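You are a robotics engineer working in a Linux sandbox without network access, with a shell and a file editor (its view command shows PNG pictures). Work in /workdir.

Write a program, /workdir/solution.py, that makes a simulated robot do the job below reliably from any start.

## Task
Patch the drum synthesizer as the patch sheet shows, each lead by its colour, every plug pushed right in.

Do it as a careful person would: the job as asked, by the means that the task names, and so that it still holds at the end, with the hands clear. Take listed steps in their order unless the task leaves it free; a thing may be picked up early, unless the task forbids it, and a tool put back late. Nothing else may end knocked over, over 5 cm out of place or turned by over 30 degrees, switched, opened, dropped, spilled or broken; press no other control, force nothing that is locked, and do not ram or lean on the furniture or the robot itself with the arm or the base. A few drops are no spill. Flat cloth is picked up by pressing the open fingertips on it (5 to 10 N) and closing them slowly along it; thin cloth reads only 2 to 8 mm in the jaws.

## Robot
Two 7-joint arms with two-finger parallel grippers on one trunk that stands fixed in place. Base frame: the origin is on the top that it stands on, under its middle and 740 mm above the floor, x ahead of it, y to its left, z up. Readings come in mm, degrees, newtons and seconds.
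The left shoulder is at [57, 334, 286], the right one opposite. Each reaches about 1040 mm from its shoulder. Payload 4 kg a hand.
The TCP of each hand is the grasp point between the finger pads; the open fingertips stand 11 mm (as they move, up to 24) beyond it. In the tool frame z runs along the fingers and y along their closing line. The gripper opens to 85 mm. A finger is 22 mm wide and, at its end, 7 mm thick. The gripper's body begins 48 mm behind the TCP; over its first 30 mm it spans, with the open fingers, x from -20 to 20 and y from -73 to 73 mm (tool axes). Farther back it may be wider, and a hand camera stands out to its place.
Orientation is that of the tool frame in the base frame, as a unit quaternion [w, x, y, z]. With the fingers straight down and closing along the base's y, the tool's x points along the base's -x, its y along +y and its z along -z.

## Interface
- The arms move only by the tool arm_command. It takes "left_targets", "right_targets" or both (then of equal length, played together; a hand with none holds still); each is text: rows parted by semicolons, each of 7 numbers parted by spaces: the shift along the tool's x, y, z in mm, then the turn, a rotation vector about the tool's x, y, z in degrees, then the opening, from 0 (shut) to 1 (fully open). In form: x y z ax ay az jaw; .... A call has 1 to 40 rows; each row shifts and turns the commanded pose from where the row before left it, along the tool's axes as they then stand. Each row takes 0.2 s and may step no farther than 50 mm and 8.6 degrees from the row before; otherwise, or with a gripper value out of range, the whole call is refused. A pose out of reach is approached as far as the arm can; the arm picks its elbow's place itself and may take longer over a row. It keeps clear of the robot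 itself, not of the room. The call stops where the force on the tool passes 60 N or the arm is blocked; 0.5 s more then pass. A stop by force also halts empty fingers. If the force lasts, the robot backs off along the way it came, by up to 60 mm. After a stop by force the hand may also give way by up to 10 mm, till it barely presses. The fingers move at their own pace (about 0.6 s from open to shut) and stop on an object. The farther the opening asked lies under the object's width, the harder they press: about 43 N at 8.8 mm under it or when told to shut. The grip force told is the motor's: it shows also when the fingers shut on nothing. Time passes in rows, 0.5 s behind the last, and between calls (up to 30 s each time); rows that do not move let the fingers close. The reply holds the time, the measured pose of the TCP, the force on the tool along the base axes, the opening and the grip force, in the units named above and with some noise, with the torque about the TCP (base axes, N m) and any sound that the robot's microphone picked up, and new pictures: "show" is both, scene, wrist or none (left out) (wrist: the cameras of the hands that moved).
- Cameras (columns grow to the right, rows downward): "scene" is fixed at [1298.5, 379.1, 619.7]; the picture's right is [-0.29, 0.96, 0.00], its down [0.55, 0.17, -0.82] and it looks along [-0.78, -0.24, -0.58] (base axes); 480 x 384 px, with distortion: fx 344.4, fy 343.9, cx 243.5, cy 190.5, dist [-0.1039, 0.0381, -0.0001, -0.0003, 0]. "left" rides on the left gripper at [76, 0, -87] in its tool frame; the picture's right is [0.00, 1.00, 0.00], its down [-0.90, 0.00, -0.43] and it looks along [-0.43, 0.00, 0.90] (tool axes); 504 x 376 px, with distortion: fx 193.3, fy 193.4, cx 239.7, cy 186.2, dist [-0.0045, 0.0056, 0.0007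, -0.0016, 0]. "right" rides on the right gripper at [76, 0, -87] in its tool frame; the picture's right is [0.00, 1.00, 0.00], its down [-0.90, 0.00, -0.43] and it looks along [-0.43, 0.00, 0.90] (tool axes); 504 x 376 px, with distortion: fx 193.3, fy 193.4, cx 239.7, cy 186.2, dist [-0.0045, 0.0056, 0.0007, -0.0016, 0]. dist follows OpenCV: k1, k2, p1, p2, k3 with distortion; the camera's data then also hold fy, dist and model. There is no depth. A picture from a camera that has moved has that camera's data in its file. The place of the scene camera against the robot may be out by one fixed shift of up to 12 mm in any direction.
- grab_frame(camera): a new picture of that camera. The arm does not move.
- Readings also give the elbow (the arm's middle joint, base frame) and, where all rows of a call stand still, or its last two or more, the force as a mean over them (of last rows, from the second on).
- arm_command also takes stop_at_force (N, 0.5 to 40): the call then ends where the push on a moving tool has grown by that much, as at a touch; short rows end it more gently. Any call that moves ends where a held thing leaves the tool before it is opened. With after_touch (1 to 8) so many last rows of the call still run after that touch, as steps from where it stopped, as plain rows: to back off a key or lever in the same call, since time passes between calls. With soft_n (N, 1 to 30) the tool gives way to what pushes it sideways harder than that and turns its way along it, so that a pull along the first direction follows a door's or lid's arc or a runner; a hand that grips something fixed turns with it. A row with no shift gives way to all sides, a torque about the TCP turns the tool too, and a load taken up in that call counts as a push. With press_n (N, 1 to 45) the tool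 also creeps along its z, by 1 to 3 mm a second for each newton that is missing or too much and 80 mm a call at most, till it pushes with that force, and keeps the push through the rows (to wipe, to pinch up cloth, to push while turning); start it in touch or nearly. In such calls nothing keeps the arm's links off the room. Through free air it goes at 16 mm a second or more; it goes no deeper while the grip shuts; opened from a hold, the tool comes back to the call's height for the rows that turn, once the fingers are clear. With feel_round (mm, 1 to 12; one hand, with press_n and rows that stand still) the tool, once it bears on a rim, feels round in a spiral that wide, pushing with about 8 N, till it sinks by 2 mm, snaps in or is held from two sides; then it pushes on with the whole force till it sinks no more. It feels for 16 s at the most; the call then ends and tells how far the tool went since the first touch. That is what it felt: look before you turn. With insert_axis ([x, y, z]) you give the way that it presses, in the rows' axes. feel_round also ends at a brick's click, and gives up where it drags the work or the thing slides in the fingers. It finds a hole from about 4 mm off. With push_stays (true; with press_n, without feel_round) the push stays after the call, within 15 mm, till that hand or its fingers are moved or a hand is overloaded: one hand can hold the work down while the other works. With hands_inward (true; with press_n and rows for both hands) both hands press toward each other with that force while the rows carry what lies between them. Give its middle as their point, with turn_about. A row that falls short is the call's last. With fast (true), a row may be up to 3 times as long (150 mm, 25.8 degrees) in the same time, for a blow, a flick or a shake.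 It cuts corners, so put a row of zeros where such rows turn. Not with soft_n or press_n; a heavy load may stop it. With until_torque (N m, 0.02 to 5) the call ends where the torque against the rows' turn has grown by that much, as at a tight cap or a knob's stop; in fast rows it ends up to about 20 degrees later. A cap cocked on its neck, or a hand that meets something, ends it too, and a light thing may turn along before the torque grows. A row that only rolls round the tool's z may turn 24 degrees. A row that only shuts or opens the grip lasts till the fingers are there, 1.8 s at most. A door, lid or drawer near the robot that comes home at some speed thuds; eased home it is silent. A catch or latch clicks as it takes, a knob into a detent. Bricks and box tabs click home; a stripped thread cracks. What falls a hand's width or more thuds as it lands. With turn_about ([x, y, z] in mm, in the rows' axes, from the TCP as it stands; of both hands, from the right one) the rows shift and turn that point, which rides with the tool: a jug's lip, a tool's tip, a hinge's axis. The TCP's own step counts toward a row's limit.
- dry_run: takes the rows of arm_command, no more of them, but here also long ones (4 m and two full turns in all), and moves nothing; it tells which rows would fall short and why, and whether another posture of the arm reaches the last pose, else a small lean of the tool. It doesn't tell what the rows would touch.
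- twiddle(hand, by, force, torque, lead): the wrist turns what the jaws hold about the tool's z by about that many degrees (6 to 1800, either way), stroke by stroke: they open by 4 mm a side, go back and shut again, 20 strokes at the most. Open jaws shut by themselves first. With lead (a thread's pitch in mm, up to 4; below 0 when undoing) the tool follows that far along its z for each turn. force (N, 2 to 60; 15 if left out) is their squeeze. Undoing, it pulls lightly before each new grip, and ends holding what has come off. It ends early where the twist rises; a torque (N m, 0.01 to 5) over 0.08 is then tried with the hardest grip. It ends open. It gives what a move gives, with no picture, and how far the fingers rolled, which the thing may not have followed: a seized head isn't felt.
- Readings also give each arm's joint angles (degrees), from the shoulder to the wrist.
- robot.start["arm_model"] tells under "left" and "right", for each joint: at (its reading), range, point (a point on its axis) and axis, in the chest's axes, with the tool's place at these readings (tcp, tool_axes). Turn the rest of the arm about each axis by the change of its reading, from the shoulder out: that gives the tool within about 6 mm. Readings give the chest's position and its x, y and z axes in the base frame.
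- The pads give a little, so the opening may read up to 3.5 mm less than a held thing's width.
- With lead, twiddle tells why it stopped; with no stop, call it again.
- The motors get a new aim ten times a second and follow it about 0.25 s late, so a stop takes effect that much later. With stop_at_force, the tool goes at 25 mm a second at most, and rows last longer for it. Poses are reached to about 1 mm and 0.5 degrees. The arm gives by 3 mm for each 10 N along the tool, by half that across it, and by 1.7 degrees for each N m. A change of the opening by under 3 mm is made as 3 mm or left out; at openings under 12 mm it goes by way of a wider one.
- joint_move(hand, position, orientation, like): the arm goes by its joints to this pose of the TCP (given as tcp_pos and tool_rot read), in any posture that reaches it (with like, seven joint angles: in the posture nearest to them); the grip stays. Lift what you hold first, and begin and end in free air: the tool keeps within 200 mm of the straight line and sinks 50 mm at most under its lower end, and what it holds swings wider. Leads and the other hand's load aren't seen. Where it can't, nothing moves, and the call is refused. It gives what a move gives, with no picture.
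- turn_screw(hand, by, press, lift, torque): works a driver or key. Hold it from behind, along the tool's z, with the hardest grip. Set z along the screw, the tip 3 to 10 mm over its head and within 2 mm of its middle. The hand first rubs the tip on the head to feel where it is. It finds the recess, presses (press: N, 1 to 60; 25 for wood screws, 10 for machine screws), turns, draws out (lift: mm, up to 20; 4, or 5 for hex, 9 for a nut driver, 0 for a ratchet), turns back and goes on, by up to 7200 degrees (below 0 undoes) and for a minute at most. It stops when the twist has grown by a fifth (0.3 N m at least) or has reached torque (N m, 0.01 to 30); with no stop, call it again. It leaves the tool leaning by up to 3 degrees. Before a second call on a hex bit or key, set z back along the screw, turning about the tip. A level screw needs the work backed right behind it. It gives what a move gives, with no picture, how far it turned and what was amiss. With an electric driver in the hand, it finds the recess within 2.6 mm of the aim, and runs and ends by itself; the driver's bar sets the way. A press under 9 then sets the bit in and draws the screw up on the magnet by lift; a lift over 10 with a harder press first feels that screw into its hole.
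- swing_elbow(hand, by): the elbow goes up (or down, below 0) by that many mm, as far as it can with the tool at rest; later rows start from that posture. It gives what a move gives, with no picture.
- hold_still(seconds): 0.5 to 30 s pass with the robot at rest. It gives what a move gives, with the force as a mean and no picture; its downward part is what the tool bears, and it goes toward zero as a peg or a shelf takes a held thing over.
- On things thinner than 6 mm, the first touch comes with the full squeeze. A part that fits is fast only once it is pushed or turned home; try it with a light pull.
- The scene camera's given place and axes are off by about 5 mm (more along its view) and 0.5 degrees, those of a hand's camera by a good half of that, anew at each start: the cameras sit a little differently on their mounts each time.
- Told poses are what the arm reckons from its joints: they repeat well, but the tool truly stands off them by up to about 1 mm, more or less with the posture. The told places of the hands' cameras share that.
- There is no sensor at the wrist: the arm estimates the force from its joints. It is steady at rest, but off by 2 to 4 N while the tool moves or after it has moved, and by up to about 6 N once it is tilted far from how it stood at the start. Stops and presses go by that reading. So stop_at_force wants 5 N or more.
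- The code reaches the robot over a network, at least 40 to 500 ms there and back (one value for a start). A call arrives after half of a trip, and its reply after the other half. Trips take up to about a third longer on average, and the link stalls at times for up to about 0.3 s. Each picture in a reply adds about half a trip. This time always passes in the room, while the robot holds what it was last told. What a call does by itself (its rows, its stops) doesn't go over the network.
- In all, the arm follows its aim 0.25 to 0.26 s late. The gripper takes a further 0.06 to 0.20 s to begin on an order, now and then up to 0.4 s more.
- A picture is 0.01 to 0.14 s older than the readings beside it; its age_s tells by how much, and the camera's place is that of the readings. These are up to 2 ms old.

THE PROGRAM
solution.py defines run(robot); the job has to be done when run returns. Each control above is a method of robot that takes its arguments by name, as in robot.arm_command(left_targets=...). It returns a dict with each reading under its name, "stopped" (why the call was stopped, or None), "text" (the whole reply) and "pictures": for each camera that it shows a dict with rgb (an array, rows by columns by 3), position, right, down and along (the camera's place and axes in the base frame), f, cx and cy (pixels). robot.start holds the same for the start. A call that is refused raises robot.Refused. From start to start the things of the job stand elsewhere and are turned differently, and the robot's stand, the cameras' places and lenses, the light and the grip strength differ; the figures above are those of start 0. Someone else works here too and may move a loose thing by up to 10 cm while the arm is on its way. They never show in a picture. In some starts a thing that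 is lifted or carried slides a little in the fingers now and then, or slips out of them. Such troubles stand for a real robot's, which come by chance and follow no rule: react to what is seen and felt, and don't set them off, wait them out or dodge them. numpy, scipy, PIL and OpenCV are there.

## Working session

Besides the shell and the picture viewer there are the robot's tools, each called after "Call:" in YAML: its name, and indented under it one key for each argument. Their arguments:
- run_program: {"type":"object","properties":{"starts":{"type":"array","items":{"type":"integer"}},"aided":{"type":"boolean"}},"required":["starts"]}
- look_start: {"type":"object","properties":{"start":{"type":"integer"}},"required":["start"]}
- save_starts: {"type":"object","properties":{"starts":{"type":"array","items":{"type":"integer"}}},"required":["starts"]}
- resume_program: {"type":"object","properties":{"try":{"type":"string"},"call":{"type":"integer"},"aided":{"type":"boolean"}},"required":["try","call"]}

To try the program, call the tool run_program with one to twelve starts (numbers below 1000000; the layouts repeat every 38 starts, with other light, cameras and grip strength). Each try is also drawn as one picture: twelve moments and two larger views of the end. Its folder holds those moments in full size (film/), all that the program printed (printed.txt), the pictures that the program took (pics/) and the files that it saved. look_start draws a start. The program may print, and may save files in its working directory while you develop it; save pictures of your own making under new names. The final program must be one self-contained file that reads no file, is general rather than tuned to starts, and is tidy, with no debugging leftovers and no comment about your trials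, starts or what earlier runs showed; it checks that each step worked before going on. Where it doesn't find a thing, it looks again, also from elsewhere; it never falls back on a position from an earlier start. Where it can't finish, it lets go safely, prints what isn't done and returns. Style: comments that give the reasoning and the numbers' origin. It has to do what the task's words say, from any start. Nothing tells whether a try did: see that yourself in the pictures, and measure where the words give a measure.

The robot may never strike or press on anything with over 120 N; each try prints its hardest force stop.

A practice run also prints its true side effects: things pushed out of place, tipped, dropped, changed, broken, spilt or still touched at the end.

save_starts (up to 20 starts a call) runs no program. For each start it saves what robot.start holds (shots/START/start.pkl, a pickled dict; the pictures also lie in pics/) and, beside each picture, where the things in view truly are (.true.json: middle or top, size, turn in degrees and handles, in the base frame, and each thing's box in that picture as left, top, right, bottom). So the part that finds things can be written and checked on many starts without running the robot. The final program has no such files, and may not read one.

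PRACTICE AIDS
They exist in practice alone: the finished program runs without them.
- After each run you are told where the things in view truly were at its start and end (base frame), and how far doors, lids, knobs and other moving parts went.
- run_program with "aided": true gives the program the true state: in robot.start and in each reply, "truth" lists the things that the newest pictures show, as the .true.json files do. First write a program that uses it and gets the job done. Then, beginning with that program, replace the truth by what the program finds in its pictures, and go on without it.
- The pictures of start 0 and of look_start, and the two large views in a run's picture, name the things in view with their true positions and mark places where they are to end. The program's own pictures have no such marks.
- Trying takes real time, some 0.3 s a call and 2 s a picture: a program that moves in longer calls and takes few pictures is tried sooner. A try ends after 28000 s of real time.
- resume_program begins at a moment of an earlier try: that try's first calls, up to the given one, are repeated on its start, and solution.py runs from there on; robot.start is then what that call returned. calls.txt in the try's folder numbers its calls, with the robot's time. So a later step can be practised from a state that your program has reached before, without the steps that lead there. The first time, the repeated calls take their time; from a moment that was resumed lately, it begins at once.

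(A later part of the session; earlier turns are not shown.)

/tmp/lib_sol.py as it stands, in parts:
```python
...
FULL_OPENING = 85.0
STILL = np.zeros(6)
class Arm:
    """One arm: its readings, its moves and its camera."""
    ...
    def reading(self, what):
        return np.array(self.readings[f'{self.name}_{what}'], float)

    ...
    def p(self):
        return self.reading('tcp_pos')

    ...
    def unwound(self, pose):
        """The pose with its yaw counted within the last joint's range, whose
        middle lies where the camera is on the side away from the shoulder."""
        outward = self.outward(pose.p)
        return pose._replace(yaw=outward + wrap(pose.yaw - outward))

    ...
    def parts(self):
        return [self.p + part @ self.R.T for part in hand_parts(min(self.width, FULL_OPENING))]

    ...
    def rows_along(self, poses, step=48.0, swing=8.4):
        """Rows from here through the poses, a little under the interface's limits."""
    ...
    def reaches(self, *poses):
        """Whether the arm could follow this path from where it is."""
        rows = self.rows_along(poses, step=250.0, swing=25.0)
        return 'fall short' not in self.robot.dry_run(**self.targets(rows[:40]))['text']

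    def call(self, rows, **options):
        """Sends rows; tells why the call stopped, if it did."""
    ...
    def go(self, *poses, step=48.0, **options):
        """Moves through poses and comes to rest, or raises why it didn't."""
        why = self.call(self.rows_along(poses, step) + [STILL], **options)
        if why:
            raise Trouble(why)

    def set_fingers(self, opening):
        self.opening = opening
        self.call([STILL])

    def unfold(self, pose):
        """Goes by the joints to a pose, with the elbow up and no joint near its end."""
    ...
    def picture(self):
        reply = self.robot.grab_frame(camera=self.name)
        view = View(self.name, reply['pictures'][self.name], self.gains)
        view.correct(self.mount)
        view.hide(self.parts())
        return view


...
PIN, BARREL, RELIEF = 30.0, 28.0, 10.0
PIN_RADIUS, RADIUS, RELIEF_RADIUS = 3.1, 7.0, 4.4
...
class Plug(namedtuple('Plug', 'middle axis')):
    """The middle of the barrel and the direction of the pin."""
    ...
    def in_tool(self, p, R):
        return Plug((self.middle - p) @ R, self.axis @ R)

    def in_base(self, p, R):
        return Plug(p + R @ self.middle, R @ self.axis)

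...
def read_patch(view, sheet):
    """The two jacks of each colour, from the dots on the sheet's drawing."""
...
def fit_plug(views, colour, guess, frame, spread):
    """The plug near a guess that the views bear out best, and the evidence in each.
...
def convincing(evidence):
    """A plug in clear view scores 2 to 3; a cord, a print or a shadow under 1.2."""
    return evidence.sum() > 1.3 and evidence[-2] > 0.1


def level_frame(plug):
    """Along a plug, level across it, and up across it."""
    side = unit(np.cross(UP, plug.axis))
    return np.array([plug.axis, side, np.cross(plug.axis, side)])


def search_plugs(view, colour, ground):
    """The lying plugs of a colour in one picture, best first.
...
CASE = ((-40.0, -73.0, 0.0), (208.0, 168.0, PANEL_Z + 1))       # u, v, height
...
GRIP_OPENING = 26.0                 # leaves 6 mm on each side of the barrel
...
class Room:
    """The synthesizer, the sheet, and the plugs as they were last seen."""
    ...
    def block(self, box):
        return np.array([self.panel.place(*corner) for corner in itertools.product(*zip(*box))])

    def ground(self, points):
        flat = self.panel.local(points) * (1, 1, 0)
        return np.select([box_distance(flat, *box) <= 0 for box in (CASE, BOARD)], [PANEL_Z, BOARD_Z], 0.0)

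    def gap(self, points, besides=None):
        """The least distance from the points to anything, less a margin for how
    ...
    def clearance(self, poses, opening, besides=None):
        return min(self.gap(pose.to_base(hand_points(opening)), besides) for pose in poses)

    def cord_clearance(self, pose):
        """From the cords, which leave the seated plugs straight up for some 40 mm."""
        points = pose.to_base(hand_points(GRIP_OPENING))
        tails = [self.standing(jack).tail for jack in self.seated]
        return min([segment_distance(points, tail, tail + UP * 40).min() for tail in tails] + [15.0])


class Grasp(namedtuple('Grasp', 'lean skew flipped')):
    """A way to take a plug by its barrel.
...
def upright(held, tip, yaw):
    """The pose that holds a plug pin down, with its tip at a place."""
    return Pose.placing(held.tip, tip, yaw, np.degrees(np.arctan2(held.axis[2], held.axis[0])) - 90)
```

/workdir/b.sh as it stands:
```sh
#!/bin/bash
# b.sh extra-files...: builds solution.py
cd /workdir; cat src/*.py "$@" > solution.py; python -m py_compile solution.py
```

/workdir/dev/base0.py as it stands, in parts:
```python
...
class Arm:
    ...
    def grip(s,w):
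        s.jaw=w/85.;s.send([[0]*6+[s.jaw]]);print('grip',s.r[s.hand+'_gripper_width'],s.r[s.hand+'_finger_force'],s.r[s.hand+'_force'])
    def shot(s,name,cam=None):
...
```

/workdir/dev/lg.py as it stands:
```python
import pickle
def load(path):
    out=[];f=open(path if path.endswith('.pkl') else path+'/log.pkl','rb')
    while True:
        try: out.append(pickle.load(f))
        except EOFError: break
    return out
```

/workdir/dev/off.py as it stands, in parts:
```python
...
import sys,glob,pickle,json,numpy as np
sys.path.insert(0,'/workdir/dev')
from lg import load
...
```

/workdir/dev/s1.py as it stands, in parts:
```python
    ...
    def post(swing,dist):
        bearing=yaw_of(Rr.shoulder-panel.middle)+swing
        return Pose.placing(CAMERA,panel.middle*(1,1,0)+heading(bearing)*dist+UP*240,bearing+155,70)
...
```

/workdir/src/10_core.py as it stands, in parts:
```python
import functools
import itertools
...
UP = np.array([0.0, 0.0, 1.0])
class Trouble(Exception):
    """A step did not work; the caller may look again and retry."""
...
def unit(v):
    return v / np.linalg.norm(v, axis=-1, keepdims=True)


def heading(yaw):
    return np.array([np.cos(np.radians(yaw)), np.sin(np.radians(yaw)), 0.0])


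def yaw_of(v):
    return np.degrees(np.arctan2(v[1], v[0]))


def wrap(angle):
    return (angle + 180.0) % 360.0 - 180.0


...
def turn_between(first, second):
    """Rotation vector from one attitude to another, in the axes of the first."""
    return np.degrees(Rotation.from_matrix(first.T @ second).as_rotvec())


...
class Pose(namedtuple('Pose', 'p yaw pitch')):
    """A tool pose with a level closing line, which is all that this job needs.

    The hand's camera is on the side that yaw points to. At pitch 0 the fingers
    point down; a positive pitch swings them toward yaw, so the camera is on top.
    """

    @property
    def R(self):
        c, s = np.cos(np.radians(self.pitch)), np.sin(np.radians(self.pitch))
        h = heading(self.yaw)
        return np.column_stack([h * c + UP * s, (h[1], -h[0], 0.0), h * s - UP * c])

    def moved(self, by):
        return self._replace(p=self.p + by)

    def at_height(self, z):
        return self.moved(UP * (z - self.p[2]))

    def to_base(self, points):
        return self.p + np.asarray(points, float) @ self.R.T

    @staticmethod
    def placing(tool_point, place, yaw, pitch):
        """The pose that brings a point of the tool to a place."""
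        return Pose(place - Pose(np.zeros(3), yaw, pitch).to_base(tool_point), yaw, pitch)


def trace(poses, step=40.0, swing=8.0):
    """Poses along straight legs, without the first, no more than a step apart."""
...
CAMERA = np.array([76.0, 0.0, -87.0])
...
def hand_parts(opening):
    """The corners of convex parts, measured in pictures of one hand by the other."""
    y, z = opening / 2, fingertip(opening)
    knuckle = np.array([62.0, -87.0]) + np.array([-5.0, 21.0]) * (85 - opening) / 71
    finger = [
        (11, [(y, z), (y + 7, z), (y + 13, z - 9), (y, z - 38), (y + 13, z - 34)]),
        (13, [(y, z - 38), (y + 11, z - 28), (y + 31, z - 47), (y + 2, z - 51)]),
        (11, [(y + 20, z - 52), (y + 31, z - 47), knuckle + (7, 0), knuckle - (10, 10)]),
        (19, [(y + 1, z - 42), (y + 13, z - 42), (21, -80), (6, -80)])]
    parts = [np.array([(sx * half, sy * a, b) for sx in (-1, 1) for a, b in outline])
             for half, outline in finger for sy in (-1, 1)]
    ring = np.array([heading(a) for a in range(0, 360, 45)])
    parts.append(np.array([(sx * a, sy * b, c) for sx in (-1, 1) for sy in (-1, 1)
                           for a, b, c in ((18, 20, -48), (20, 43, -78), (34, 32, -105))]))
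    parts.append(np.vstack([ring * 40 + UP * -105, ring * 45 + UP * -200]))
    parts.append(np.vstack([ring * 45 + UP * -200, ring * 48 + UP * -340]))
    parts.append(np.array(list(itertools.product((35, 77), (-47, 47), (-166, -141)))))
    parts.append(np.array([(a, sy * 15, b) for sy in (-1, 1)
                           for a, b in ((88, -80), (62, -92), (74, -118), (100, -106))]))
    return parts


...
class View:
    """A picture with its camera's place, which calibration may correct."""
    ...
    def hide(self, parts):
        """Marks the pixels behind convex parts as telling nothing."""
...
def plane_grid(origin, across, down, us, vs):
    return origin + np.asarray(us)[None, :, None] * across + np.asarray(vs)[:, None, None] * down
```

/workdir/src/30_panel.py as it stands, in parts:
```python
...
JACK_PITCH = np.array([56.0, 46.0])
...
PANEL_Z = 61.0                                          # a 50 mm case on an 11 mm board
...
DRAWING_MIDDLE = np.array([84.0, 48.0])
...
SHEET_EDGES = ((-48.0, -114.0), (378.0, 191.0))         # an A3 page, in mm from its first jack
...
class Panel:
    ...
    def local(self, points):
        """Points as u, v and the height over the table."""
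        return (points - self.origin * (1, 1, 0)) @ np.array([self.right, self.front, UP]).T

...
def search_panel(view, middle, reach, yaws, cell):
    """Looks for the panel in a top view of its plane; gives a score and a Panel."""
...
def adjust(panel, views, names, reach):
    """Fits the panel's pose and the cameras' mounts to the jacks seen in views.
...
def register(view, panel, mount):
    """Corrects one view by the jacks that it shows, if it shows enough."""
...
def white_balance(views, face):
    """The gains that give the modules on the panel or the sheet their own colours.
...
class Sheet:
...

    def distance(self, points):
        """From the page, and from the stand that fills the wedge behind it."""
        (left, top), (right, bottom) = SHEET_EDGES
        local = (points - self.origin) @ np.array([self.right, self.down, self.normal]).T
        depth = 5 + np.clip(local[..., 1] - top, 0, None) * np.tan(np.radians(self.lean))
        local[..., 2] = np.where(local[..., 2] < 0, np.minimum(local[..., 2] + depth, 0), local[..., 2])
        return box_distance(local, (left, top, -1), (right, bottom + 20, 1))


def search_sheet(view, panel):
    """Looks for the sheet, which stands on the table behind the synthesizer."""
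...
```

```bash
cd /workdir && cat > src/60_job.py <<'E'


# ---------------------------------------------------------------------------
# The job
# ---------------------------------------------------------------------------

TRAVEL_Z = 230.0                    # the fingertips pass over the loops of finished leads
CARRY_Z = 190.0                     # lower, so that the lead's other plug is dragged less
LOOK_OPENING = 50.0
TOUCH = 9.0                         # N; the force reading is off by up to 4 N while moving
PUSH = 40.0                         # N; plugs go home under at most 45 N


class Job:
    """The arm nearer to the synthesizer does the work. The other one holds its
    camera beside the panel, to see from the side how a plug sits in the fingers."""

    def __init__(self, robot):
        self.robot = robot
        readings = dict(robot.start)
        self.hand, self.watcher = (Arm(robot, name, readings) for name in ('left', 'right'))
        self.room = self.post = None
        self.patch = {}
        self.holding = None

    @property
    def panel(self):
        return self.room.panel

    @property
    def front(self):
        return self.panel.yaw - 90

    # ----- getting about -----

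    def route(self, goal, height):
        """A clear way up, across and down that the arm can follow, or None."""
        here, goal = self.hand.pose, self.hand.unwound(goal)
        for z in (height, height + 70, height + 140, height + 210):
            path = [here.at_height(max(z, here.p[2])), goal.at_height(max(z, goal.p[2])), goal]
            if self.room.clearance(trace(path, 30, 10), round(self.hand.opening)) > 0:
                return path if self.hand.reaches(*path) else None
        return None

    def travel(self, goal, height=TRAVEL_Z):
        path = self.route(goal, height)
        if path is None:
            raise Trouble('no clear way within reach')
        self.hand.go(*path)

    def look_from(self, u, v, z, yaw, pitch):
        """A picture with the camera at this place over the panel's plane."""
        self.hand.opening = FULL_OPENING
        self.travel(Pose.placing(CAMERA, self.panel.place(u, v, z), yaw, pitch), 0)
        return self.hand.picture()

    # ----- the survey -----

    def scene(self):
        view = View('scene', self.robot.grab_frame(camera='scene')['pictures']['scene'])
        view.hide(self.hand.parts() + self.watcher.parts())
        return view

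    def find_panel(self, view):
        """Finds the synthesizer roughly, and brings both arms to it."""
        _, panel = search_panel(view, (500, 0), 600, range(0, 360, 4), 4)
        if panel is None:
            raise Trouble('the synthesizer is not in view')
        self.room = Room(panel)
        self.hand, self.watcher = sorted((self.hand, self.watcher),
                                         key=lambda arm: np.linalg.norm(arm.shoulder - panel.middle))
        # The watcher stands as far round toward the panel's front as it reaches.
        home = yaw_of(self.watcher.shoulder - panel.middle)
        sign = np.sign(wrap(self.front - home))
        for swing, distance in ((75, 290), (65, 310), (55, 330), (40, 330)):
            bearing = home + sign * swing
            self.post = Pose.placing(CAMERA, panel.middle * (1, 1, 0) + heading(bearing) * distance + UP * 240,
                                     bearing + sign * 155, 70)
            if self.watcher.unfold(self.rest):
                break
        else:
            raise Trouble('no place beside the synthesizer is within reach')
        if not self.hand.unfold(Pose.placing(CAMERA, panel.place(50, 60, 400), self.front - 90, 15)):
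            raise Trouble('the synthesizer is out of reach')

    @property
    def rest(self):
        """Where the watcher waits, out of the way of the hand and the cords."""
        return self.post.moved(UP * 70 - heading(self.post.yaw) * 120)

    def calibrate(self):
        """Fixes the panel's pose and both cameras' mounts from views at several angles."""
        views = [self.look_from(84, 60, 290, self.front - 90, 15)]
        score, panel = search_panel(views[0], self.panel.middle, 60, self.panel.yaw + np.arange(-8, 8.1), 2)
        if score < 0.4:
            raise Trouble('the synthesizer is not where it seemed to be')
        self.room = Room(panel)
        self.watcher.opening = FULL_OPENING
        self.watcher.go(self.post)
        views.append(self.watcher.picture())
        self.watcher.go(self.rest)
        views.append(self.look_from(-50, 60, 230, self.front - 90, -20))
        views.append(self.look_from(84, 40, 270, self.front, 20))
        arms = self.hand, self.watcher
        for reach in (8, 3.5):
            panel, mounts, miss = adjust(panel, views, [arm.name for arm in arms], reach)
        if miss > 0.6:
            raise Trouble('the pictures of the panel do not agree')
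        self.room = Room(panel)
        for arm in arms:
            arm.mount = mounts[arm.name]
            arm.gains = arm.gains * white_balance([view for view in views if view.name == arm.name], panel)
        note('panel', score, panel.origin, panel.yaw, mounts, miss)

    def read_sheet(self):
        looks = [functools.partial(self.look_from, u, 0, z, self.front, -25) for u, z in ((-170, 340), (-220, 380))]
        for look in (looks[0], self.scene, looks[1], self.scene):
            try:
                view = look()
                score, sheet = search_sheet(view, self.panel)
                if score > 0.5:
                    self.room.sheet, self.patch = sheet, read_patch(view, sheet)
                    return
            except Trouble as trouble:
                note('sheet', trouble)
                continue
        raise Trouble('the patch sheet could not be read')

    def survey(self):
        view = View('scene', self.robot.start['pictures']['scene'])
        for attempt in range(3):
            for arm in (self.hand, self.watcher):
                # Even after the 50 mm that a move by the joints may sink, this is above the sheet.
                arm.call(arm.rows_along([arm.pose.at_height(max(arm.p[2], 380 + 40 * attempt))]))
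            try:
                self.find_panel(self.scene() if attempt else view)
                self.calibrate()
                return self.read_sheet()
            except Trouble as trouble:
                note('survey', trouble)
                if attempt == 2:
                    raise

    # ----- finding plugs -----

    def plugs_in(self, view, colour):
        """The loose plugs of a colour; on the panel only if there is none beside it."""
        room = self.room
        view.hide([room.sheet.corners] + [room.block(((u - 9, v - 9, PANEL_Z), (u + 9, v + 9, PANEL_Z + 38)))
                                          for u, v in (JACK_PITCH * jack for jack in room.seated)])
        beside = copy.copy(view)
        beside.seen = view.seen.copy()
        beside.hide([room.block(CASE)])
        return search_plugs(beside, colour, room.ground)

    def overlook(self, u, v):
        """A picture from above a place. A far place needs a hand that leans back more."""
        for pitch in (20, 35, 50):
            try:
                return self.look_from(u, v - pitch - 25, 280, self.front, pitch)
            except Trouble:
                continue
        return None

    def take_stock(self):
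        """Notes where the leads lie, from a picture on each side of the synthesizer."""
        for place in ((-200, 110), (330, 0)):
            view = self.overlook(*place)
            for colour in self.patch if view else ():
                if len(self.room.lying.get(colour, ())) < 2:
                    self.room.lying[colour] = self.plugs_in(view, colour)[:2]
        note('stock', {c: [self.panel.local(p.middle)[:2].round().tolist() for p in P] for c, P in self.room.lying.items()})

    def find(self, colour):
        """A new picture with the loose plugs of a lead, looking first where they last were."""
        last = [self.panel.local(plug.middle)[:2] for plug in self.room.lying.get(colour, ())]
        middle = np.mean(last, 0) if last else DRAWING_MIDDLE
        places = [(-170, 110), (330, 20), (84, 70), (-170, -30), (330, -130), (300, 150), (84, 190), (-330, 110)]
        places.sort(key=lambda place: np.linalg.norm(place - middle))
        for place in ([np.clip(middle, (-230, -130), (340, 150))] if last else []) + places:
            view = self.overlook(*place)
            plugs = self.plugs_in(view, colour) if view else []
            if plugs:
                self.room.lying[colour] = plugs[:len(self.open_jacks(colour))]
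                return view
        self.room.lying[colour] = []
        raise Trouble(f'no loose {colour} plug is in sight')

    def open_jacks(self, colour):
        return [jack for jack in self.patch[colour] if jack not in self.room.seated]

    # ----- taking and laying down -----

    def grounded(self, plug):
        """The plug, raised if a fit has put it into the ground."""
        ends = np.array([plug.middle + plug.axis * BARREL / 2, plug.middle - plug.axis * BARREL / 2])
        floor = self.room.ground(plug.middle) + RADIUS
        if ends[:, 2].max() < floor + 3:
            return Plug(np.r_[plug.middle[:2], floor], unit(plug.axis * (1, 1, 0)))
        return Plug(np.r_[plug.middle[:2], max(plug.middle[2], floor)], plug.axis)

    def fits(self, grasp, plug):
        """Whether the hand can come straight down onto a plug, and turn it into line."""
        pose = grasp.pose(plug)
        above = pose.moved(UP * 60)
        return (self.room.clearance(trace([above, pose], 15), GRIP_OPENING, plug) > 0
                and self.room.clearance([above], LOOK_OPENING, plug) > 0)

    def yaws_for(self, held, jack):
        """The turns of the hand in which it can seat a plug, best first."""
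        place = self.panel.jack(jack)
        # Across the watcher's line of sight, and leaning toward the robot.
        bearing, outward = yaw_of(self.post.p - place), self.hand.outward(place)
        best = max((bearing - 75, bearing + 75), key=lambda yaw: abs(wrap(yaw - outward)))
        poses = [upright(held, place - UP * (PIN + 3), best + swing) for swing in range(-45, 61, 15)]
        poses = [pose for pose in poses if self.room.clearance([pose], GRIP_OPENING) > -4]
        poses.sort(key=lambda pose: abs(pose.yaw - best) - 3 * self.room.cord_clearance(pose))
        return [pose.yaw for pose in poses]

    def direct_grasps(self, plug, jack):
        """The grasps from which a plug can go into its jack, best first."""
        grasps = [Grasp(lean, skew, False) for lean in (63, 58, 53, 48) for skew in (0, 10, -10, 20, -20, 28, -28)]
        grasps.sort(key=lambda grasp: abs(grasp.skew) - 1.5 * grasp.lean)
        return (grasp for grasp in grasps if self.fits(grasp, plug) and self.yaws_for(grasp.held(), jack))

    def staging_grasps(self, plug):
        grasps = [Grasp(lean, skew, flipped) for lean in (0, 20, 40) for flipped in (False, True)
                  for skew in (0, 15, -15, 28, -28)]
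        grasps.sort(key=lambda grasp: abs(grasp.skew) + abs(grasp.lean - 20) / 4)
        return (grasp for grasp in grasps if self.fits(grasp, plug))

    def first_in_reach(self, grasps, plug):
        """The first grasp that the arm reaches with a few degrees to spare, and the way there."""
        for grasp in itertools.islice(grasps, 12):
            pose = grasp.pose(plug)
            path = self.route(pose.moved(UP * 60), TRAVEL_Z)
            if path and self.hand.reaches(*path, pose._replace(yaw=pose.yaw - 6), pose._replace(yaw=pose.yaw + 6)):
                return grasp, path
        return None

    def take(self, colour, plug, overview, grasp, path):
        """Goes over a plug, looks again, and takes it up; gives the plug in the tool frame."""
        hand = self.hand
        hand.opening = LOOK_OPENING
        hand.go(*path)
        seen, evidence = fit_plug([overview, hand.picture()], colour, plug, level_frame(plug), (3, 3, 3, 4, 6))
        note('take', colour, self.panel.local(seen.middle), seen.axis * 100, evidence.sum(1), grasp)
        if not convincing(evidence[1]):
            raise Trouble('the plug is no longer where it was')
        plug = self.grounded(seen)
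        pose = grasp.pose(plug)
        if self.room.clearance([pose], GRIP_OPENING, plug) < -2:
            raise Trouble('there is no room for the hand')
        hand.opening = GRIP_OPENING
        hand.go(pose.moved(UP * 45), pose.moved(UP * 24), step=20)
        self.lower(pose)
        hand.set_fingers(0)
        note('  grip', hand.width, hand.reading('finger_force'), hand.p - pose.p, hand.force)
        self.holding = colour
        if abs(hand.width - 2 * RADIUS) > 2.5:
            raise Trouble('the fingers did not close on the barrel')
        hand.go(hand.pose.moved(UP * 70), step=25)
        self.check_grip()
        self.room.lying[colour] = [other for other in self.room.lying[colour]
                                   if np.linalg.norm(other.middle - plug.middle) > 15]
        return grasp.held()

    def lower(self, pose):
        """Comes down by feel; ending a cord's thickness short will do."""
        why = self.hand.call(self.hand.rows_along([pose], step=5) + [STILL], stop_at_force=TOUCH)
        if np.linalg.norm(self.hand.p - pose.p) > 5:
            raise Trouble(why or 'the hand did not get down')

    def check_grip(self):
        if abs(self.hand.width - 2 * RADIUS) > 2.5:
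            raise Trouble('the plug has left the fingers')

    def let_go(self, opening=GRIP_OPENING, rise=60):
        """Opens and rises by feel, in case a cord has caught on a finger."""
        hand = self.hand
        hand.set_fingers(opening)
        self.holding = None
        why = hand.call(hand.rows_along([hand.pose.moved(UP * rise)], step=5), stop_at_force=TOUCH)
        if why:
            note('  rise', why)

    def restage(self, colour, grasp, jack):
        """Lays the held plug down near by, where it can be taken the right way."""
        panel, here = self.panel, self.hand.pose
        places = [(u, v) for u in (-125, -165, -205, 290, 330) for v in (130, 90, 50, 10)]
        spots = [Plug(panel.place(u, v, 0), heading(self.front + swing)) for u, v in places
                 for swing in (0, 25 * np.sign(u))]
        spots = [self.grounded(spot) for spot in spots]
        anchors = [panel.jack(done) for done in self.patch[colour] if done in self.room.seated]
        # A seated lead reaches 300 mm over the ground without being pulled straight.
        spots = [spot for spot in spots if all(np.linalg.norm(spot.tail - anchor) < 300 for anchor in anchors)]
        spots.sort(key=lambda spot: np.linalg.norm((spot.middle - here.p)[:2]))
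        level = grasp._replace(skew=0)
        for spot in spots:
            if (self.room.gap(np.linspace(spot.tip, spot.tail, 8)) > 25 and self.fits(level, spot)
                    and self.fits(Grasp(58, 0, False), spot)):
                pose = level.pose(spot)
                path = self.route(pose.moved(UP * 25), 100 if self.same_side(spot.middle, here.p) else CARRY_Z)
                if path:
                    note('  restage', panel.local(spot.middle), yaw_of(spot.axis))
                    self.hand.go(*path)
                    self.lower(pose)
                    self.let_go()
                    self.room.lying[colour].append(spot)
                    return
        raise Trouble('there is no free place to lay the plug')

    def same_side(self, a, b):
        u = self.panel.local(np.array([a, b]))[:, 0]
        return (u < CASE[0][0] - 40).all() or (u > CASE[1][0] + 40).all()

    # ----- plugging in -----

    def measure(self, colour, held):
        """The held plug in the tool frame, from both cameras, each set right by the jacks."""
        hand = self.hand
        views = [hand.picture(), self.watcher.picture()]
        for view, arm in zip(views, (hand, self.watcher)):
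            register(view, self.panel, arm.mount)
        guess = held.in_base(hand.p, hand.R)
        closing = hand.R[:, 1]
        frame = np.array([guess.axis, closing, np.cross(guess.axis, closing)])
        plug, evidence = fit_plug(views, colour, guess, frame, (3, 0.7, 2, 0.7, 4))
        note('  held', frame @ (plug.middle - guess.middle), np.degrees(frame[1:] @ plug.axis), (evidence * 100).round())
        return plug.in_tool(hand.p, hand.R)

    def insert(self, colour, jack, held):
        hand, place = self.hand, self.panel.jack(jack)
        for yaw in self.yaws_for(held, jack):
            path = self.route(upright(held, place + UP * 35, yaw), CARRY_Z)
            if path and hand.reaches(*path, upright(held, place - UP * 45, yaw)._replace(pitch=path[-1].pitch - 5)):
                break
        else:
            raise Trouble('the jack is out of reach')
        hand.go(*path, step=30)
        self.check_grip()
        self.watcher.go(self.post)
        held = self.measure(colour, held)
        self.watcher.go(self.rest)
        pose = upright(held, place + UP * 5, yaw)
        hand.go(pose, step=15)
        hand.go(pose)
        note('  entry', jack, yaw, pose.pitch, held.in_base(hand.p, hand.R).tip - place, hand.force)
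        why = hand.call([STILL] * 2, press_n=PUSH, feel_round=4, insert_axis=(-UP @ hand.R).tolist())
        note('  push', held.in_base(hand.p, hand.R).tip - place, turn_between(pose.R, hand.R), hand.force, hand.heard, why)
        snapped = 'snap' in hand.heard
        self.let_go(rise=40)
        view = hand.picture()
        if snapped:
            self.room.seated[jack] = colour
        else:
            raise Trouble('the plug did not snap in')

    def plug_one(self, colour):
        """Brings one plug of a lead a step nearer to its jack."""
        overview = self.find(colour)
        plugs = [self.grounded(plug) for plug in self.room.lying[colour]]
        # The nearer plug goes first, to the nearer jack, so that the other is dragged least.
        plugs.sort(key=lambda plug: np.linalg.norm(plug.middle - self.panel.middle))
        jack = min(self.open_jacks(colour), key=lambda jack: np.linalg.norm(self.panel.jack(jack) - plugs[0].middle))
        note('plugs', colour, [(self.panel.local(p.middle).round(), round(wrap(yaw_of(p.axis) - self.front))) for p in plugs])
        self.hand.opening = LOOK_OPENING
        for plug in plugs:
            plan = self.first_in_reach(self.direct_grasps(plug, jack), plug)
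            if plan:
                return self.insert(colour, jack, self.take(colour, plug, overview, *plan))
        for plug in plugs:
            plan = self.first_in_reach(self.staging_grasps(plug), plug)
            if plan:
                self.take(colour, plug, overview, *plan)
                return self.restage(colour, plan[0], jack)
        raise Trouble(f'no {colour} plug can be taken')

    def recover(self):
        if self.holding:
            self.let_go()
        self.hand.call(self.hand.rows_along([self.hand.pose.at_height(max(self.hand.p[2], TRAVEL_Z))]))

    def work(self):
        self.survey()
        self.take_stock()
        failures = dict.fromkeys(self.patch, 0)

        def order(colour):
            plugs = self.room.lying.get(colour) or [Plug(self.panel.place(1000, 0), UP)]
            u = self.panel.local(plugs[0].middle)[0]
            return failures[colour], len(self.open_jacks(colour)), u > 0, abs(u)

        for _ in range(30):
            todo = [colour for colour in self.patch if self.open_jacks(colour) and failures[colour] < 2]
            if not todo:
                break
            colour = min(todo, key=order)
            try:
                self.plug_one(colour)
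            except Trouble as trouble:
                note('TROUBLE', colour, trouble)
                failures[colour] += 1
                self.recover()
        self.recover()


def run(robot):
    job = Job(robot)
    job.work()
    print(len(job.room.seated), 'seated')
E
python - <<'E'
s=open('/workdir/src/10_core.py').read()
s=s.replace("import functools","import copy\nimport functools")
open('/workdir/src/10_core.py','w').write(s)
s=open('/workdir/src/30_panel.py').read()
s=s.replace('''    def distance(self, points):
        """From the page''','''    @property
    def corners(self):
        return plane_grid(self.origin, self.right, self.down, *zip(*SHEET_EDGES)).reshape(-1, 3)

    def distance(self, points):
        """From the page''')
open('/workdir/src/30_panel.py','w').write(s)
E
cat > dev/rec.py <<'E'


import pickle as _pk, time as _tm, traceback as _tb
_R=[None]
def note(*a):
    def f(x):
        if isinstance(x,(float,np.floating)): return '%.2f'%x
        return str(x).replace('array','').replace('\n',' ').replace('np.float64','')
    r=_R[0];print('#%d'%r.n if r else '',*[f(x) for x in a],flush=True)
class _Rec:
    def __init__(s,robot):
        s._r=robot;s.start=robot.start;s.Refused=robot.Refused;s._f=open('log.pkl','wb');s._put('start',{},robot.start);s.n=0;_R[0]=s
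    def _put(s,n,k,r): _pk.dump((n,k,r),s._f);s._f.flush()
    def __getattr__(s,n):
        f=getattr(s._r,n)
        def g(**k):
            s.n+=1
            try: r=f(**k)
            except s.Refused as e: s._put(n,k,{'refused':str(e)});raise
            s._put(n,k,r);return r
        return g
_run=run
def run(robot):
    np.set_printoptions(precision=1,suppress=True,linewidth=250)
    import sys,io
    out=sys.stdout;sys.stdout=open('notes.txt','w')
    t=_tm.time();c=_tm.process_time()
    try: _run(_Rec(robot))
    finally:
        sys.stdout.close();sys.stdout=out;lines=open('notes.txt').read().splitlines()
        print(sum('TROUBLE' in l for l in lines),'troubles;',' / '.join(l for l in lines if not l.startswith('#'))[-400:],'; real %.0f cpu %.0f'%(_tm.time()-t,_tm.process_time()-c))
E
./b.sh dev/rec.py
```

```text
(no output)
```

Call:
run_program:
  starts: [0]
  aided: true

```text
start 0: the program ran to its end; ended at 658 s after 464 calls; force stops 1, the hardest at 60 N; side effects: none; picture: runs/009_start0/film.png
truly, at the start (base frame, mm): synth lead middle [455.0, 479.0, 3.0]; synth lead plug middle [593.0, 407.0, 7.0], turned 69.0 degrees; synth lead plug middle [564.0, 459.0, 7.0], turned 69.0 degrees; synth lead middle [424.0, 43.0, 14.0]; synth lead plug middle [524.0, -75.0, 18.0], turned 47.0 degrees; synth lead plug middle [517.0, -15.0, 18.0], turned 47.0 degrees; synth lead middle [321.0, -66.0, 14.0]; synth lead plug middle [422.0, -184.0, 18.0], turned 47.0 degrees; synth lead plug middle [414.0, -125.0, 18.0], turned 47.0 degrees; synth lead middle [372.0, -11.0, 14.0]; synth lead plug middle [473.0, -129.0, 18.0], turned 47.0 degrees; synth lead plug middle [465.0, -70.0, 18.0], turned 47.0 degrees; synth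 lead middle [690.0, 449.0, 3.0]; synth lead plug middle [817.0, 359.0, 7.0], turned 61.0 degrees; synth lead plug middle [795.0, 415.0, 7.0], turned 61.0 degrees; synth lead middle [269.0, -120.0, 14.0]
truly, at the end (base frame, mm): synth lead middle [561.0, 226.0, 168.0]; synth lead plug middle [563.0, 272.0, 63.0], turned -83.0 degrees; synth lead plug middle [509.0, 258.0, 63.0], turned 24.0 degrees; synth lead middle [670.0, 215.0, 77.0]; synth lead plug middle [617.0, 286.0, 62.0], turned -150.0 degrees; synth lead plug middle [587.0, 183.0, 64.0], turned -85.0 degrees; synth lead middle [648.0, 297.0, 106.0]; synth lead plug middle [672.0, 301.0, 62.0], turned -114.0 degrees; synth lead plug middle [575.0, 228.0, 63.0], turned -70.0 degrees; synth lead middle [658.0, 303.0, 88.0]; synth lead plug middle [683.0, 256.0, 67.0], turned 155.0 degrees; synth lead plug middle [629.0, 242.0, 63.0], turned -83.0 degrees; synth lead middle [674.0, 285.0, 86.0]; synth lead plug middle [830.0, 340.0, 8.0], turned -90.0 degrees; synth lead plug middle [667.0, 117.0, 66.0], turned -128.0 degrees; synth lead middle [680.0, 131.0, 122.0]
6 troubles; 8 seated ; real 1594 cpu 47
```

```bash
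cd /workdir; cut -c1-260 runs/009_start0/notes.txt
```

```text
#16 panel 0.62 [496.4 123.6  61. ] 46.96 {'left': ([ 0.1,  0.1, -1.5, -0.2,  0.1,  0.4]), 'right': ([-1.5, -2. ,  0.7, -0.1, -0.1, -0.1])} 0.12
#19 sheet a part of the sheet is hidden
#20 sheet the dots on the sheet do not pair up
#29 stock {'red': [[269.0, -134.0], [287.0, -191.0]], 'white': [[390.0, 64.0], [415.0, 9.0]], 'yellow': [[-276.0, 145.0], [-238.0, 99.0]], 'blue': [[-87.0, 99.0], [-125.0, 145.0]], 'green': [[-162.0, 99.0], [-200.0, 145.0]], 'purple': [[-351.0, 145.0], [-313.0
#32 plugs blue [(([-87.,  99.,  18.]), -1), (([-125.,  145.,   18.]), 1)]
#36 take blue [-87.2  99.5  16.9] [ 74.7 -65.6 -10.5] [2.5 2.4] Grasp(lean=63, skew=20, flipped=False)
#39   grip 13.70 42.7 [ 0.4  0.4 -0.1] [-0.6  1.2  0.8]
#46   held [ 0.5  0.1 -0.4] [-0.4  1.4] [[  0.  19.  25.  -1.  13.  18. -26.  40.]  [-17. -20.  26.  -7.  12.  25. -53.  36.]]
#49   entry (1, 2) -131.18 -25.58 [-0.4  0.2  5.1] [ 0.8  0.9 -0.8]
#50   push [  5.8   5.6 -33.7] [-0.3 -9.8 -0.9] [0.7 0.8 0.4] heard: snap stopped in row 2 (left hand): it sank and bears again, or is held from two sides; the commanded pose is now the measured one
#56 plugs blue [(([-120.,  153.,   18.]), -43)]
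#60 take blue [-119.5  153.7   15.2] [  8.7 -96.7 -24.1] [2.7 2.5] Grasp(lean=53, skew=28, flipped=False)
#63   grip 14.00 43.0 [-0.1 -0.   0.2] [ 0.3 -0.5  0.2]
#70   held [ 0.2  0.2 -0.1] [-0.3  4.6] [[  0.  20.  29.  -1.   9.  21.  -6.  40.]  [-14. -18.  26. -10.  -7.  24. -55.  40.]]
#73   entry (2, 0) -137.53 -32.36 [0.4 0.1 4.9] [-1.1  0.3 -0.2]
#74   push [  8.1   7.  -31.9] [-0.6 -9.8 -0.8] [-0.9  2.8  1. ] heard: snap stopped in row 2 (left hand): it sank and bears again, or is held from two sides; the commanded pose is now the measured one
#80 plugs green [(([-163.,   99.,   18.]), 1), (([-201.,  145.,   18.]), 2)]
#84 take green [-162.8   99.1   17. ] [ 74.5 -65.8 -10.6] [2.  2.1] Grasp(lean=58, skew=0, flipped=False)
#87   grip 14.00 42.8 [ 0.  -0.1 -0.1] [-1.  -1.4  1.1]
#94   held [-0.4  0.8 -0.6] [0.7 1.1] [[  0.  33.  27.  -2.  17.  20.  19.  40.]  [-16. -17.  27.  -3.  22.  29. -47.  38.]]
#97   entry (2, 1) -140.90 -30.92 [0.  0.9 4.4] [-0.6 -0.2 -0.7]
#98   push [  5.6   5.6 -33.7] [-0.9 -9.6 -0.9] [-0.8  0.6  0.6] heard: snap stopped in row 2 (left hand): it sank and bears again, or is held from two sides; the commanded pose is now the measured one
#104 plugs green [(([-104.,   72.,   18.]), -58)]
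#108 take green [-106.1   72.3   21.4] [-16.4 -96.8 -19.2] [2.  2.1] Grasp(lean=20, skew=0, flipped=False)
#111   grip 13.70 42.4 [ 0.4  0.6 -0.5] [0.3 0.1 1. ]
#113   restage [-125.   90.   18.] -43.04
#120 plugs green [(([-125.,   86.,   18.]), -49)]
#124 take green [-125.2   85.7   14.7] [ -9.4 -96.4 -24.8] [2.2 2.1] Grasp(lean=48, skew=20, flipped=False)
#127   grip 14.00 43.0 [0.4 0.2 0.1] [-2.2  0.6  0.1]
#134   held [-0.7  0.5 -0.1] [-0.2  3.1] [[ -0.  36.  18.   0.   2.  18.  12.  40.]  [-17. -13.  10. -15.  -9.  14. -60.  39.]]
#137   entry (3, 1) -151.25 -38.88 [-0.2  0.2  5.5] [-0.9  0.8  1.5]
#138   push [  5.8   2.3 -28.8] [-0.2  0.9 -1.1] [-0.8 -0.1  2.4]  stopped in row 2 (left hand): it sank and bears again, or is held from two sides; the commanded pose is now the measured one
#141 TROUBLE green the plug did not snap in
#145 plugs yellow [(([-238.,   99.,   18.]), -1), (([-275.,  145.,   18.]), -3)]
#149 take yellow [-237.9   99.8   15.4] [ 73.1 -67.8   7.1] [2.9 2.9] Grasp(lean=58, skew=0, flipped=False)
#152   grip 14.00 42.7 [-0.1  0.4 -0.2] [-1.5 -0.3  1.4]
#159   held [-0.4  0.5  0.5] [-0.1 -1.3] [[  0.  54.  15.  -1.  43.  38.  40.  40.]  [-17.  -4.  20.   5.  47.  18. -38.  36.]]
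#162   entry (1, 1) -128.73 -33.28 [0.4 0.4 5.8] [-0.9  1.1 -0.6]
#163   push [  4.4   6.  -33.3] [-0.8 -8.4 -1.2] [-1.2  1.3  1. ] heard: snap stopped in row 2 (left hand): it sank and bears again, or is held from two sides; the commanded pose is now the measured one
#169 plugs yellow [(([-124.,   57.,   18.]), -65)]
#173 take yellow [-127.1   58.4   22.5] [-32.1 -93.3 -16.3] [2.6 3. ] Grasp(lean=20, skew=0, flipped=False)
#176   grip 14.00 43.1 [ 0.3 -0.1  0.3] [-0.4 -0.2 -0.1]
#178   restage [-125.   90.   18.] -43.04
#185 plugs yellow [(([-119.,   91.,   18.]), -28)]
#189 take yellow [-118.3   91.    16.9] [ 33.4 -92.2 -19.6] [2.8 2.9] Grasp(lean=58, skew=20, flipped=False)
#192   grip 13.70 42.9 [ 0.5 -0.2 -0. ] [-1.9 -0.1 -0.2]
#199   held [-0.5  0.9 -2.2] [-0.7  8.5] [[  0.  53.  25.   6.  39.  21.  38.  40.]  [-13. -20.  29.   3.  47.  32. -35.  29.]]
#202   entry (3, 0) -146.83 -23.52 [-0.2 -0.4  4.7] [-0.8 -0.6  0.5]
#203   push [  2.5   1.4 -30.5] [-1.  -3.9 -0.1] [-0.1  1.   1.8] heard: snap stopped in row 2 (left hand): it sank and bears again, or is held from two sides; the commanded pose is now the measured one
#209 plugs purple [(([-313.,   99.,   18.]), -1), (([-351.,  145.,   18.]), -4)]
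#213 take purple [-312.9   99.1   17.2] [ 71.5 -69.7  -5.8] [2.2 1.9] Grasp(lean=63, skew=0, flipped=False)
#216   grip 14.00 42.5 [ 0.5 -0.4  0.1] [-2.3 -0.6  1. ]
#223   held [-0.7  0.3  0.7] [-0.8  0.6] [[  0.  43.  25.   0.   9.  19.  14.  40.]  [-18. -16.   7.  -7.  20.  20. -50.  40.]]
#226   entry (2, 2) -145.58 -26.41 [0.2 0.6 5.8] [-1.   0.9  0.2]
#227   push [  3.6   1.  -30.6] [ 0.1 -3.4 -0.8] [0.1 0.2 1.7] heard: snap stopped in row 2 (left hand): it sank and bears again, or is held from two sides; the commanded pose is now the measured one
#233 plugs purple [(([-106.,   53.,   18.]), -73)]
#237 take purple [-111.7   55.4   26.7] [-44.7 -86.5 -22.9] [1.8 2. ] Grasp(lean=20, skew=0, flipped=False)
#240   grip 13.70 42.6 [ 0.1 -0.2 -0.5] [-0.4  2.1  1.1]
#242   restage [-125.   90.   18.] -43.04
#249 plugs purple [(([-114.,   74.,   18.]), -67)]
#253 take purple [-113.8   72.    22.4] [-30.5 -93.9 -16. ] [1.7 1.8] Grasp(lean=20, skew=0, flipped=False)
#256   grip 14.00 42.7 [ 0.1  0.4 -0.1] [-0.6 -0.2  0.4]
#258   restage [-125.   90.   18.] -43.04
#265 plugs purple [(([-113.,   70.,   18.]), -72)]
#269 take purple [-112.    69.    21.4] [-38.4 -91.2 -14.3] [1.8 2. ] Grasp(lean=20, skew=0, flipped=False)
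#272   grip 13.70 43.1 [ 0.6 -0.4 -0.4] [-1.   0.9  0.2]
#274   restage [-125.   90.   18.] -43.04
#281 plugs purple [(([-115.,   73.,   18.]), -67)]
#285 take purple [-112.9   70.7   22.8] [-28.9 -91.3 -28.7] [1.8 2. ] Grasp(lean=20, skew=0, flipped=False)
#288   grip 14.00 43.0 [-0.4  0.2  0.5] [-0.6  0.4  0.8]
#290   restage [-125.   90.   18.] -43.04
#297 plugs purple [(([-114.,   75.,   18.]), -69)]
#301 take purple [-113.2   73.    23.4] [-35.2 -93.3  -7.7] [1.6 1.8] Grasp(lean=20, skew=0, flipped=False)
#304   grip 14.00 43.1 [ 0.3  1.2 -0.1] [-0.7 -0.2  0.5]
#306   restage [-125.   90.   18.] -43.04
#313 plugs purple [(([-125.,   87.,   18.]), -47)]
#317 take purple [-125.7   87.    15.2] [  2.7 -97.3 -23. ] [2.2 2.1] Grasp(lean=48, skew=20, flipped=False)
#320   grip 13.70 42.7 [-0.1 -0.2 -0.1] [-0.7 -0.5  1.3]
#327   held [-2.5  0.6 -2. ] [-0.2  5.9] [[  0.  39.  32.  -0.   0.  19.  -7.  40.]  [-18. -14.  20. -14. -11.  32. -60.  39.]]
#330   entry (3, 3) -164.72 -36.08 [-0.7  0.3  5.6] [-0.1  0.7 -0.3]
#331   push [  4.1   0.3 -28.5] [-0.2 -0.6 -1.4] [-2.2  1.2  3.6]  stopped in row 2 (left hand): it sank and bears again, or is held from two sides; the commanded pose is now the measured one
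#334 TROUBLE purple the plug did not snap in
#338 plugs red [(([ 270., -132.,    7.]), 21), (([ 288., -190.,    7.]), 22)]
#342 take red [ 270.  -131.8    3.4] [ 92.  -38.8  -6.2] [1.8 1.9] Grasp(lean=63, skew=0, flipped=False)
#345   grip 14.00 42.8 [0.2 0.2 0.3] [-1.4 -0.2  0.3]
#352   held [-1.5  0.6 -0. ] [-0.1  0.6] [[  0.  37.  35.  -1.  35.  16.  21.  40.]  [-17.  -6.  26.  17.  47.  23. -21.  33.]]
#355   entry (1, 0) -142.04 -26.43 [-0.2 -0.8  5. ] [-0.8  0.6  0. ]
#356   push [  3.4   2.7 -33.2] [-0.2 -5.5 -0.5] [ 3.7  0.5 -4.4] heard: snap stopped in row 2 (left hand): the force on the tool passed its limit at 60 N (the readings are from after the stop); the commanded pose is now the measured one
#362 plugs red [(([ 303., -139.,    7.]), 114)]
#366 take red [ 303.4 -138.6    4.2] [32.1 94.7  0.5] [2.3 2.6] Grasp(lean=63, skew=-10, flipped=False)
#369   grip 14.00 43.2 [ 0.2 -0.9  1.4] [-0.5  1.1 -0.8]
#376   held [ 1.9 -0.1  1.2] [ 0.6 -1.1] [[  0.  48.  27.   0.   6.  18.  35.  40.]  [-17. -19.  37.  14.  37.  14. -35.  39.]]
#379   entry (0, 0) -115.92 -28.12 [-0.   0.2  5.3] [-0.6  1.3  0.6]
#380   push [  3.3   6.6 -34.4] [-0.7 -8.9 -0.7] [-1.5  0.1  1.5] heard: snap stopped in row 2 (left hand): it sank and bears again, or is held from two sides; the commanded pose is now the measured one
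#386 plugs white [(([389.,  64.,   7.]), 16), (([415.,  10.,   7.]), 15)]
#390 take white [388.4  63.    9.2] [ 90.1 -42.  -10.7] [ 2.9 -0.7] Grasp(lean=63, skew=0, flipped=False)
#390 TROUBLE white the plug is no longer where it was
#394 plugs green [(([302.,  75.,   7.]), -96)]
#418 TROUBLE green no green plug can be taken
#428 plugs purple [(([285., -19.,   7.]), 149)]
#437 take purple [284.1 -22.    4.7] [-39.8  91.4   8. ] [ 1.4 -1.1] Grasp(lean=20, skew=0, flipped=True)
#437 TROUBLE purple the plug is no longer where it was
#441 plugs white [(([407.,  71.,   7.]), 22), (([420.,  24.,   7.]), 5)]
#445 take white [419.4  23.4  10.1] [ 78.3 -62.   -4. ] [3.1 2.7] Grasp(lean=63, skew=0, flipped=False)
#448   grip 14.00 43.2 [-0.3  0.4 -0.1] [-1.9 -0.4  0.7]
#455   held [1.4 0.2 3.9] [-0.  -4.2] [[  0.  47.  28.  -0. -12.  17. -49.  40.]  [-19.  -7.  16.  14.   7.  30. -45.  35.]]
#458   entry (2, 3) -137.38 -31.19 [0.9 0.  4.6] [-2.1  0.5  0.6]
#459   push [ -3.5  -7.4 -52.3] [-1.9 -0.7 -3.4] [0.8 2.7 7.3]  None
#462 TROUBLE white the plug did not snap in
8 seated
```

View /workdir/runs/009_start0/film.png

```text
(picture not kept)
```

```bash
cd /workdir && cat > dev/pics.py <<'E'
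import sys;sys.path.insert(0,'/workdir/dev')
from lg import load
import cv2,numpy as np
# pics.py run first last [cols scale] : montage of pictures by call number; or run list a,b,c
run=sys.argv[1];L=load('/workdir/runs/'+run)
if ',' in sys.argv[2]: idx=[int(x) for x in sys.argv[2].split(',') if x];rest=sys.argv[3:]
else: idx=range(int(sys.argv[2]),min(len(L),int(sys.argv[3])+1));rest=sys.argv[4:]
cols,sc=(int(rest[0]),float(rest[1])) if rest else (4,0.95);ims=[]
for i in idx:
    n,k,r=L[i]
    for name,p in r.get('pictures',{}).items():
        c=np.zeros((384,504,3),np.uint8);im=p['rgb'][:,:,::-1];c[:im.shape[0],:im.shape[1]]=im
        c=cv2.resize(c,None,fx=sc,fy=sc,interpolation=cv2.INTER_CUBIC);cv2.putText(c,f'{i} {name}',(5,18),0,0.55,(0,255,255),2);ims.append(c)
while len(ims)%cols: ims.append(ims[0]*0)
cv2.imwrite('/workdir/v/a.png',np.vstack([np.hstack(ims[i:i+cols]) for i in range(0,len(ims),cols)]))
E
cat > dev/calls.py <<'E'
import sys;sys.path.insert(0,'/workdir/dev')
from lg import load
import numpy as np
np.set_printoptions(precision=0,suppress=True)
L=load('/workdir/runs/'+sys.argv[1])
for i in range(int(sys.argv[2]),min(len(L),int(sys.argv[3])+1)):
    n,k,r=L[i]
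    if n=='dry_run':
        if 'short' in r['text']: print(i,'dry',r['text'][28:130])
        continue
    if n=='grab_frame': print(i,'pic',k['camera']);continue
    if 'refused' in r: print(i,n,r);continue
    h='right' if 'right_targets' in k or k.get('hand')=='right' else 'left'
    print(i,n[:5],h,k.get(h+'_targets','').count(';')+1,r['time'],np.array(r[h+'_tcp_pos']),'F',np.array(r[h+'_force']),r[h+'_gripper_width'],np.array(r[h+'_joint angles']) if len(sys.argv)>4 else '',(r['stopped'] or '')[:90],[l[:100] for l in r['text'].splitlines() if l.startswith('heard') or 'reach' in l or 'went' in l] or '')
E
python dev/pics.py 009_start0 350 394; python dev/calls.py 009_start0 353 393
```

```text
353 arm_c right 4 523.5 [ 717. -184.  209.] F [ 2. -1. -3.] 85.3   
354 arm_c left 4 524.9 [524. 156. 127.] F [-1.  1.  0.] 14.0   
355 arm_c left 2 525.8 [523. 155. 128.] F [-1.  1.  0.] 14.0   
356 arm_c left 2 532.1 [522. 154.  88.] F [ 4.  0. -4.] 14.0  stopped in row 2 (left hand): the force on the tool passed its limit at 60 N (the readings ['the left tool went since the first touch: [-0.9, -1.2, -17.9]', 'heard: snap']
357 arm_c left 1 533.1 [523. 154.  88.] F [ 0.  0. -1.] 26.3   
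358 arm_c left 8 535.2 [523. 154. 127.] F [-0.  1. -2.] 26.3   
359 pic left
361 arm_c left 17 539.3 [533. 482. 173.] F [-0. -0. -1.] 85.3   
362 pic left
365 arm_c left 21 545.6 [593. 423.  81.] F [-1.  1.  0.] 50.4   
366 pic left
367 arm_c left 4 547.2 [594. 424.  45.] F [-2.  0.  0.] 26.3   
368 arm_c left 6 549.0 [593. 423.  23.] F [-2.  1. -0.] 26.3   
369 arm_c left 1 550.1 [593. 423.  23.] F [-0.  1. -1.] 14.0   
370 arm_c left 4 551.5 [592. 423.  93.] F [-2.  0. -2.] 14.0   
373 arm_c left 31 558.5 [490. 111. 160.] F [-2.  1.  1.] 13.7   
374 arm_c right 4 560.0 [713. -64. 138.] F [ 1.  0. -2.] 85.3   
375 pic left
376 pic right
377 arm_c right 4 562.6 [ 717. -184.  208.] F [ 1. -1. -1.] 85.3   
378 arm_c left 3 563.8 [490. 108. 130.] F [-0.  2.  0.] 13.7   
379 arm_c left 2 564.7 [490. 109. 131.] F [-1.  1.  1.] 13.7   
380 arm_c left 2 570.7 [489. 106.  88.] F [-2.  0.  2.] 13.7  stopped in row 2 (left hand): it sank and bears again, or is held from two sides; the comm ['the left tool went since the first touch: [-1.0, -2.2, -24.3]', 'heard: snap']
381 arm_c left 1 571.6 [489. 107.  87.] F [-1.  1.  0.] 25.6   
382 arm_c left 8 573.8 [489. 106. 127.] F [-0.  1. -2.] 25.6   
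383 pic left
385 arm_c left 14 577.3 [690. 406. 169.] F [-8. -4. -6.] 85.3   
386 pic left
389 arm_c left 13 581.8 [794. 374.  86.] F [-2. -0.  4.] 50.4   
390 pic left
391 arm_c left 3 583.3 [790. 378. 221.] F [-9.  4. -8.] 50.4   
393 arm_c left 10 587.2 [550. 200. 178.] F [ 4. 13. -6.] 83.9   
```

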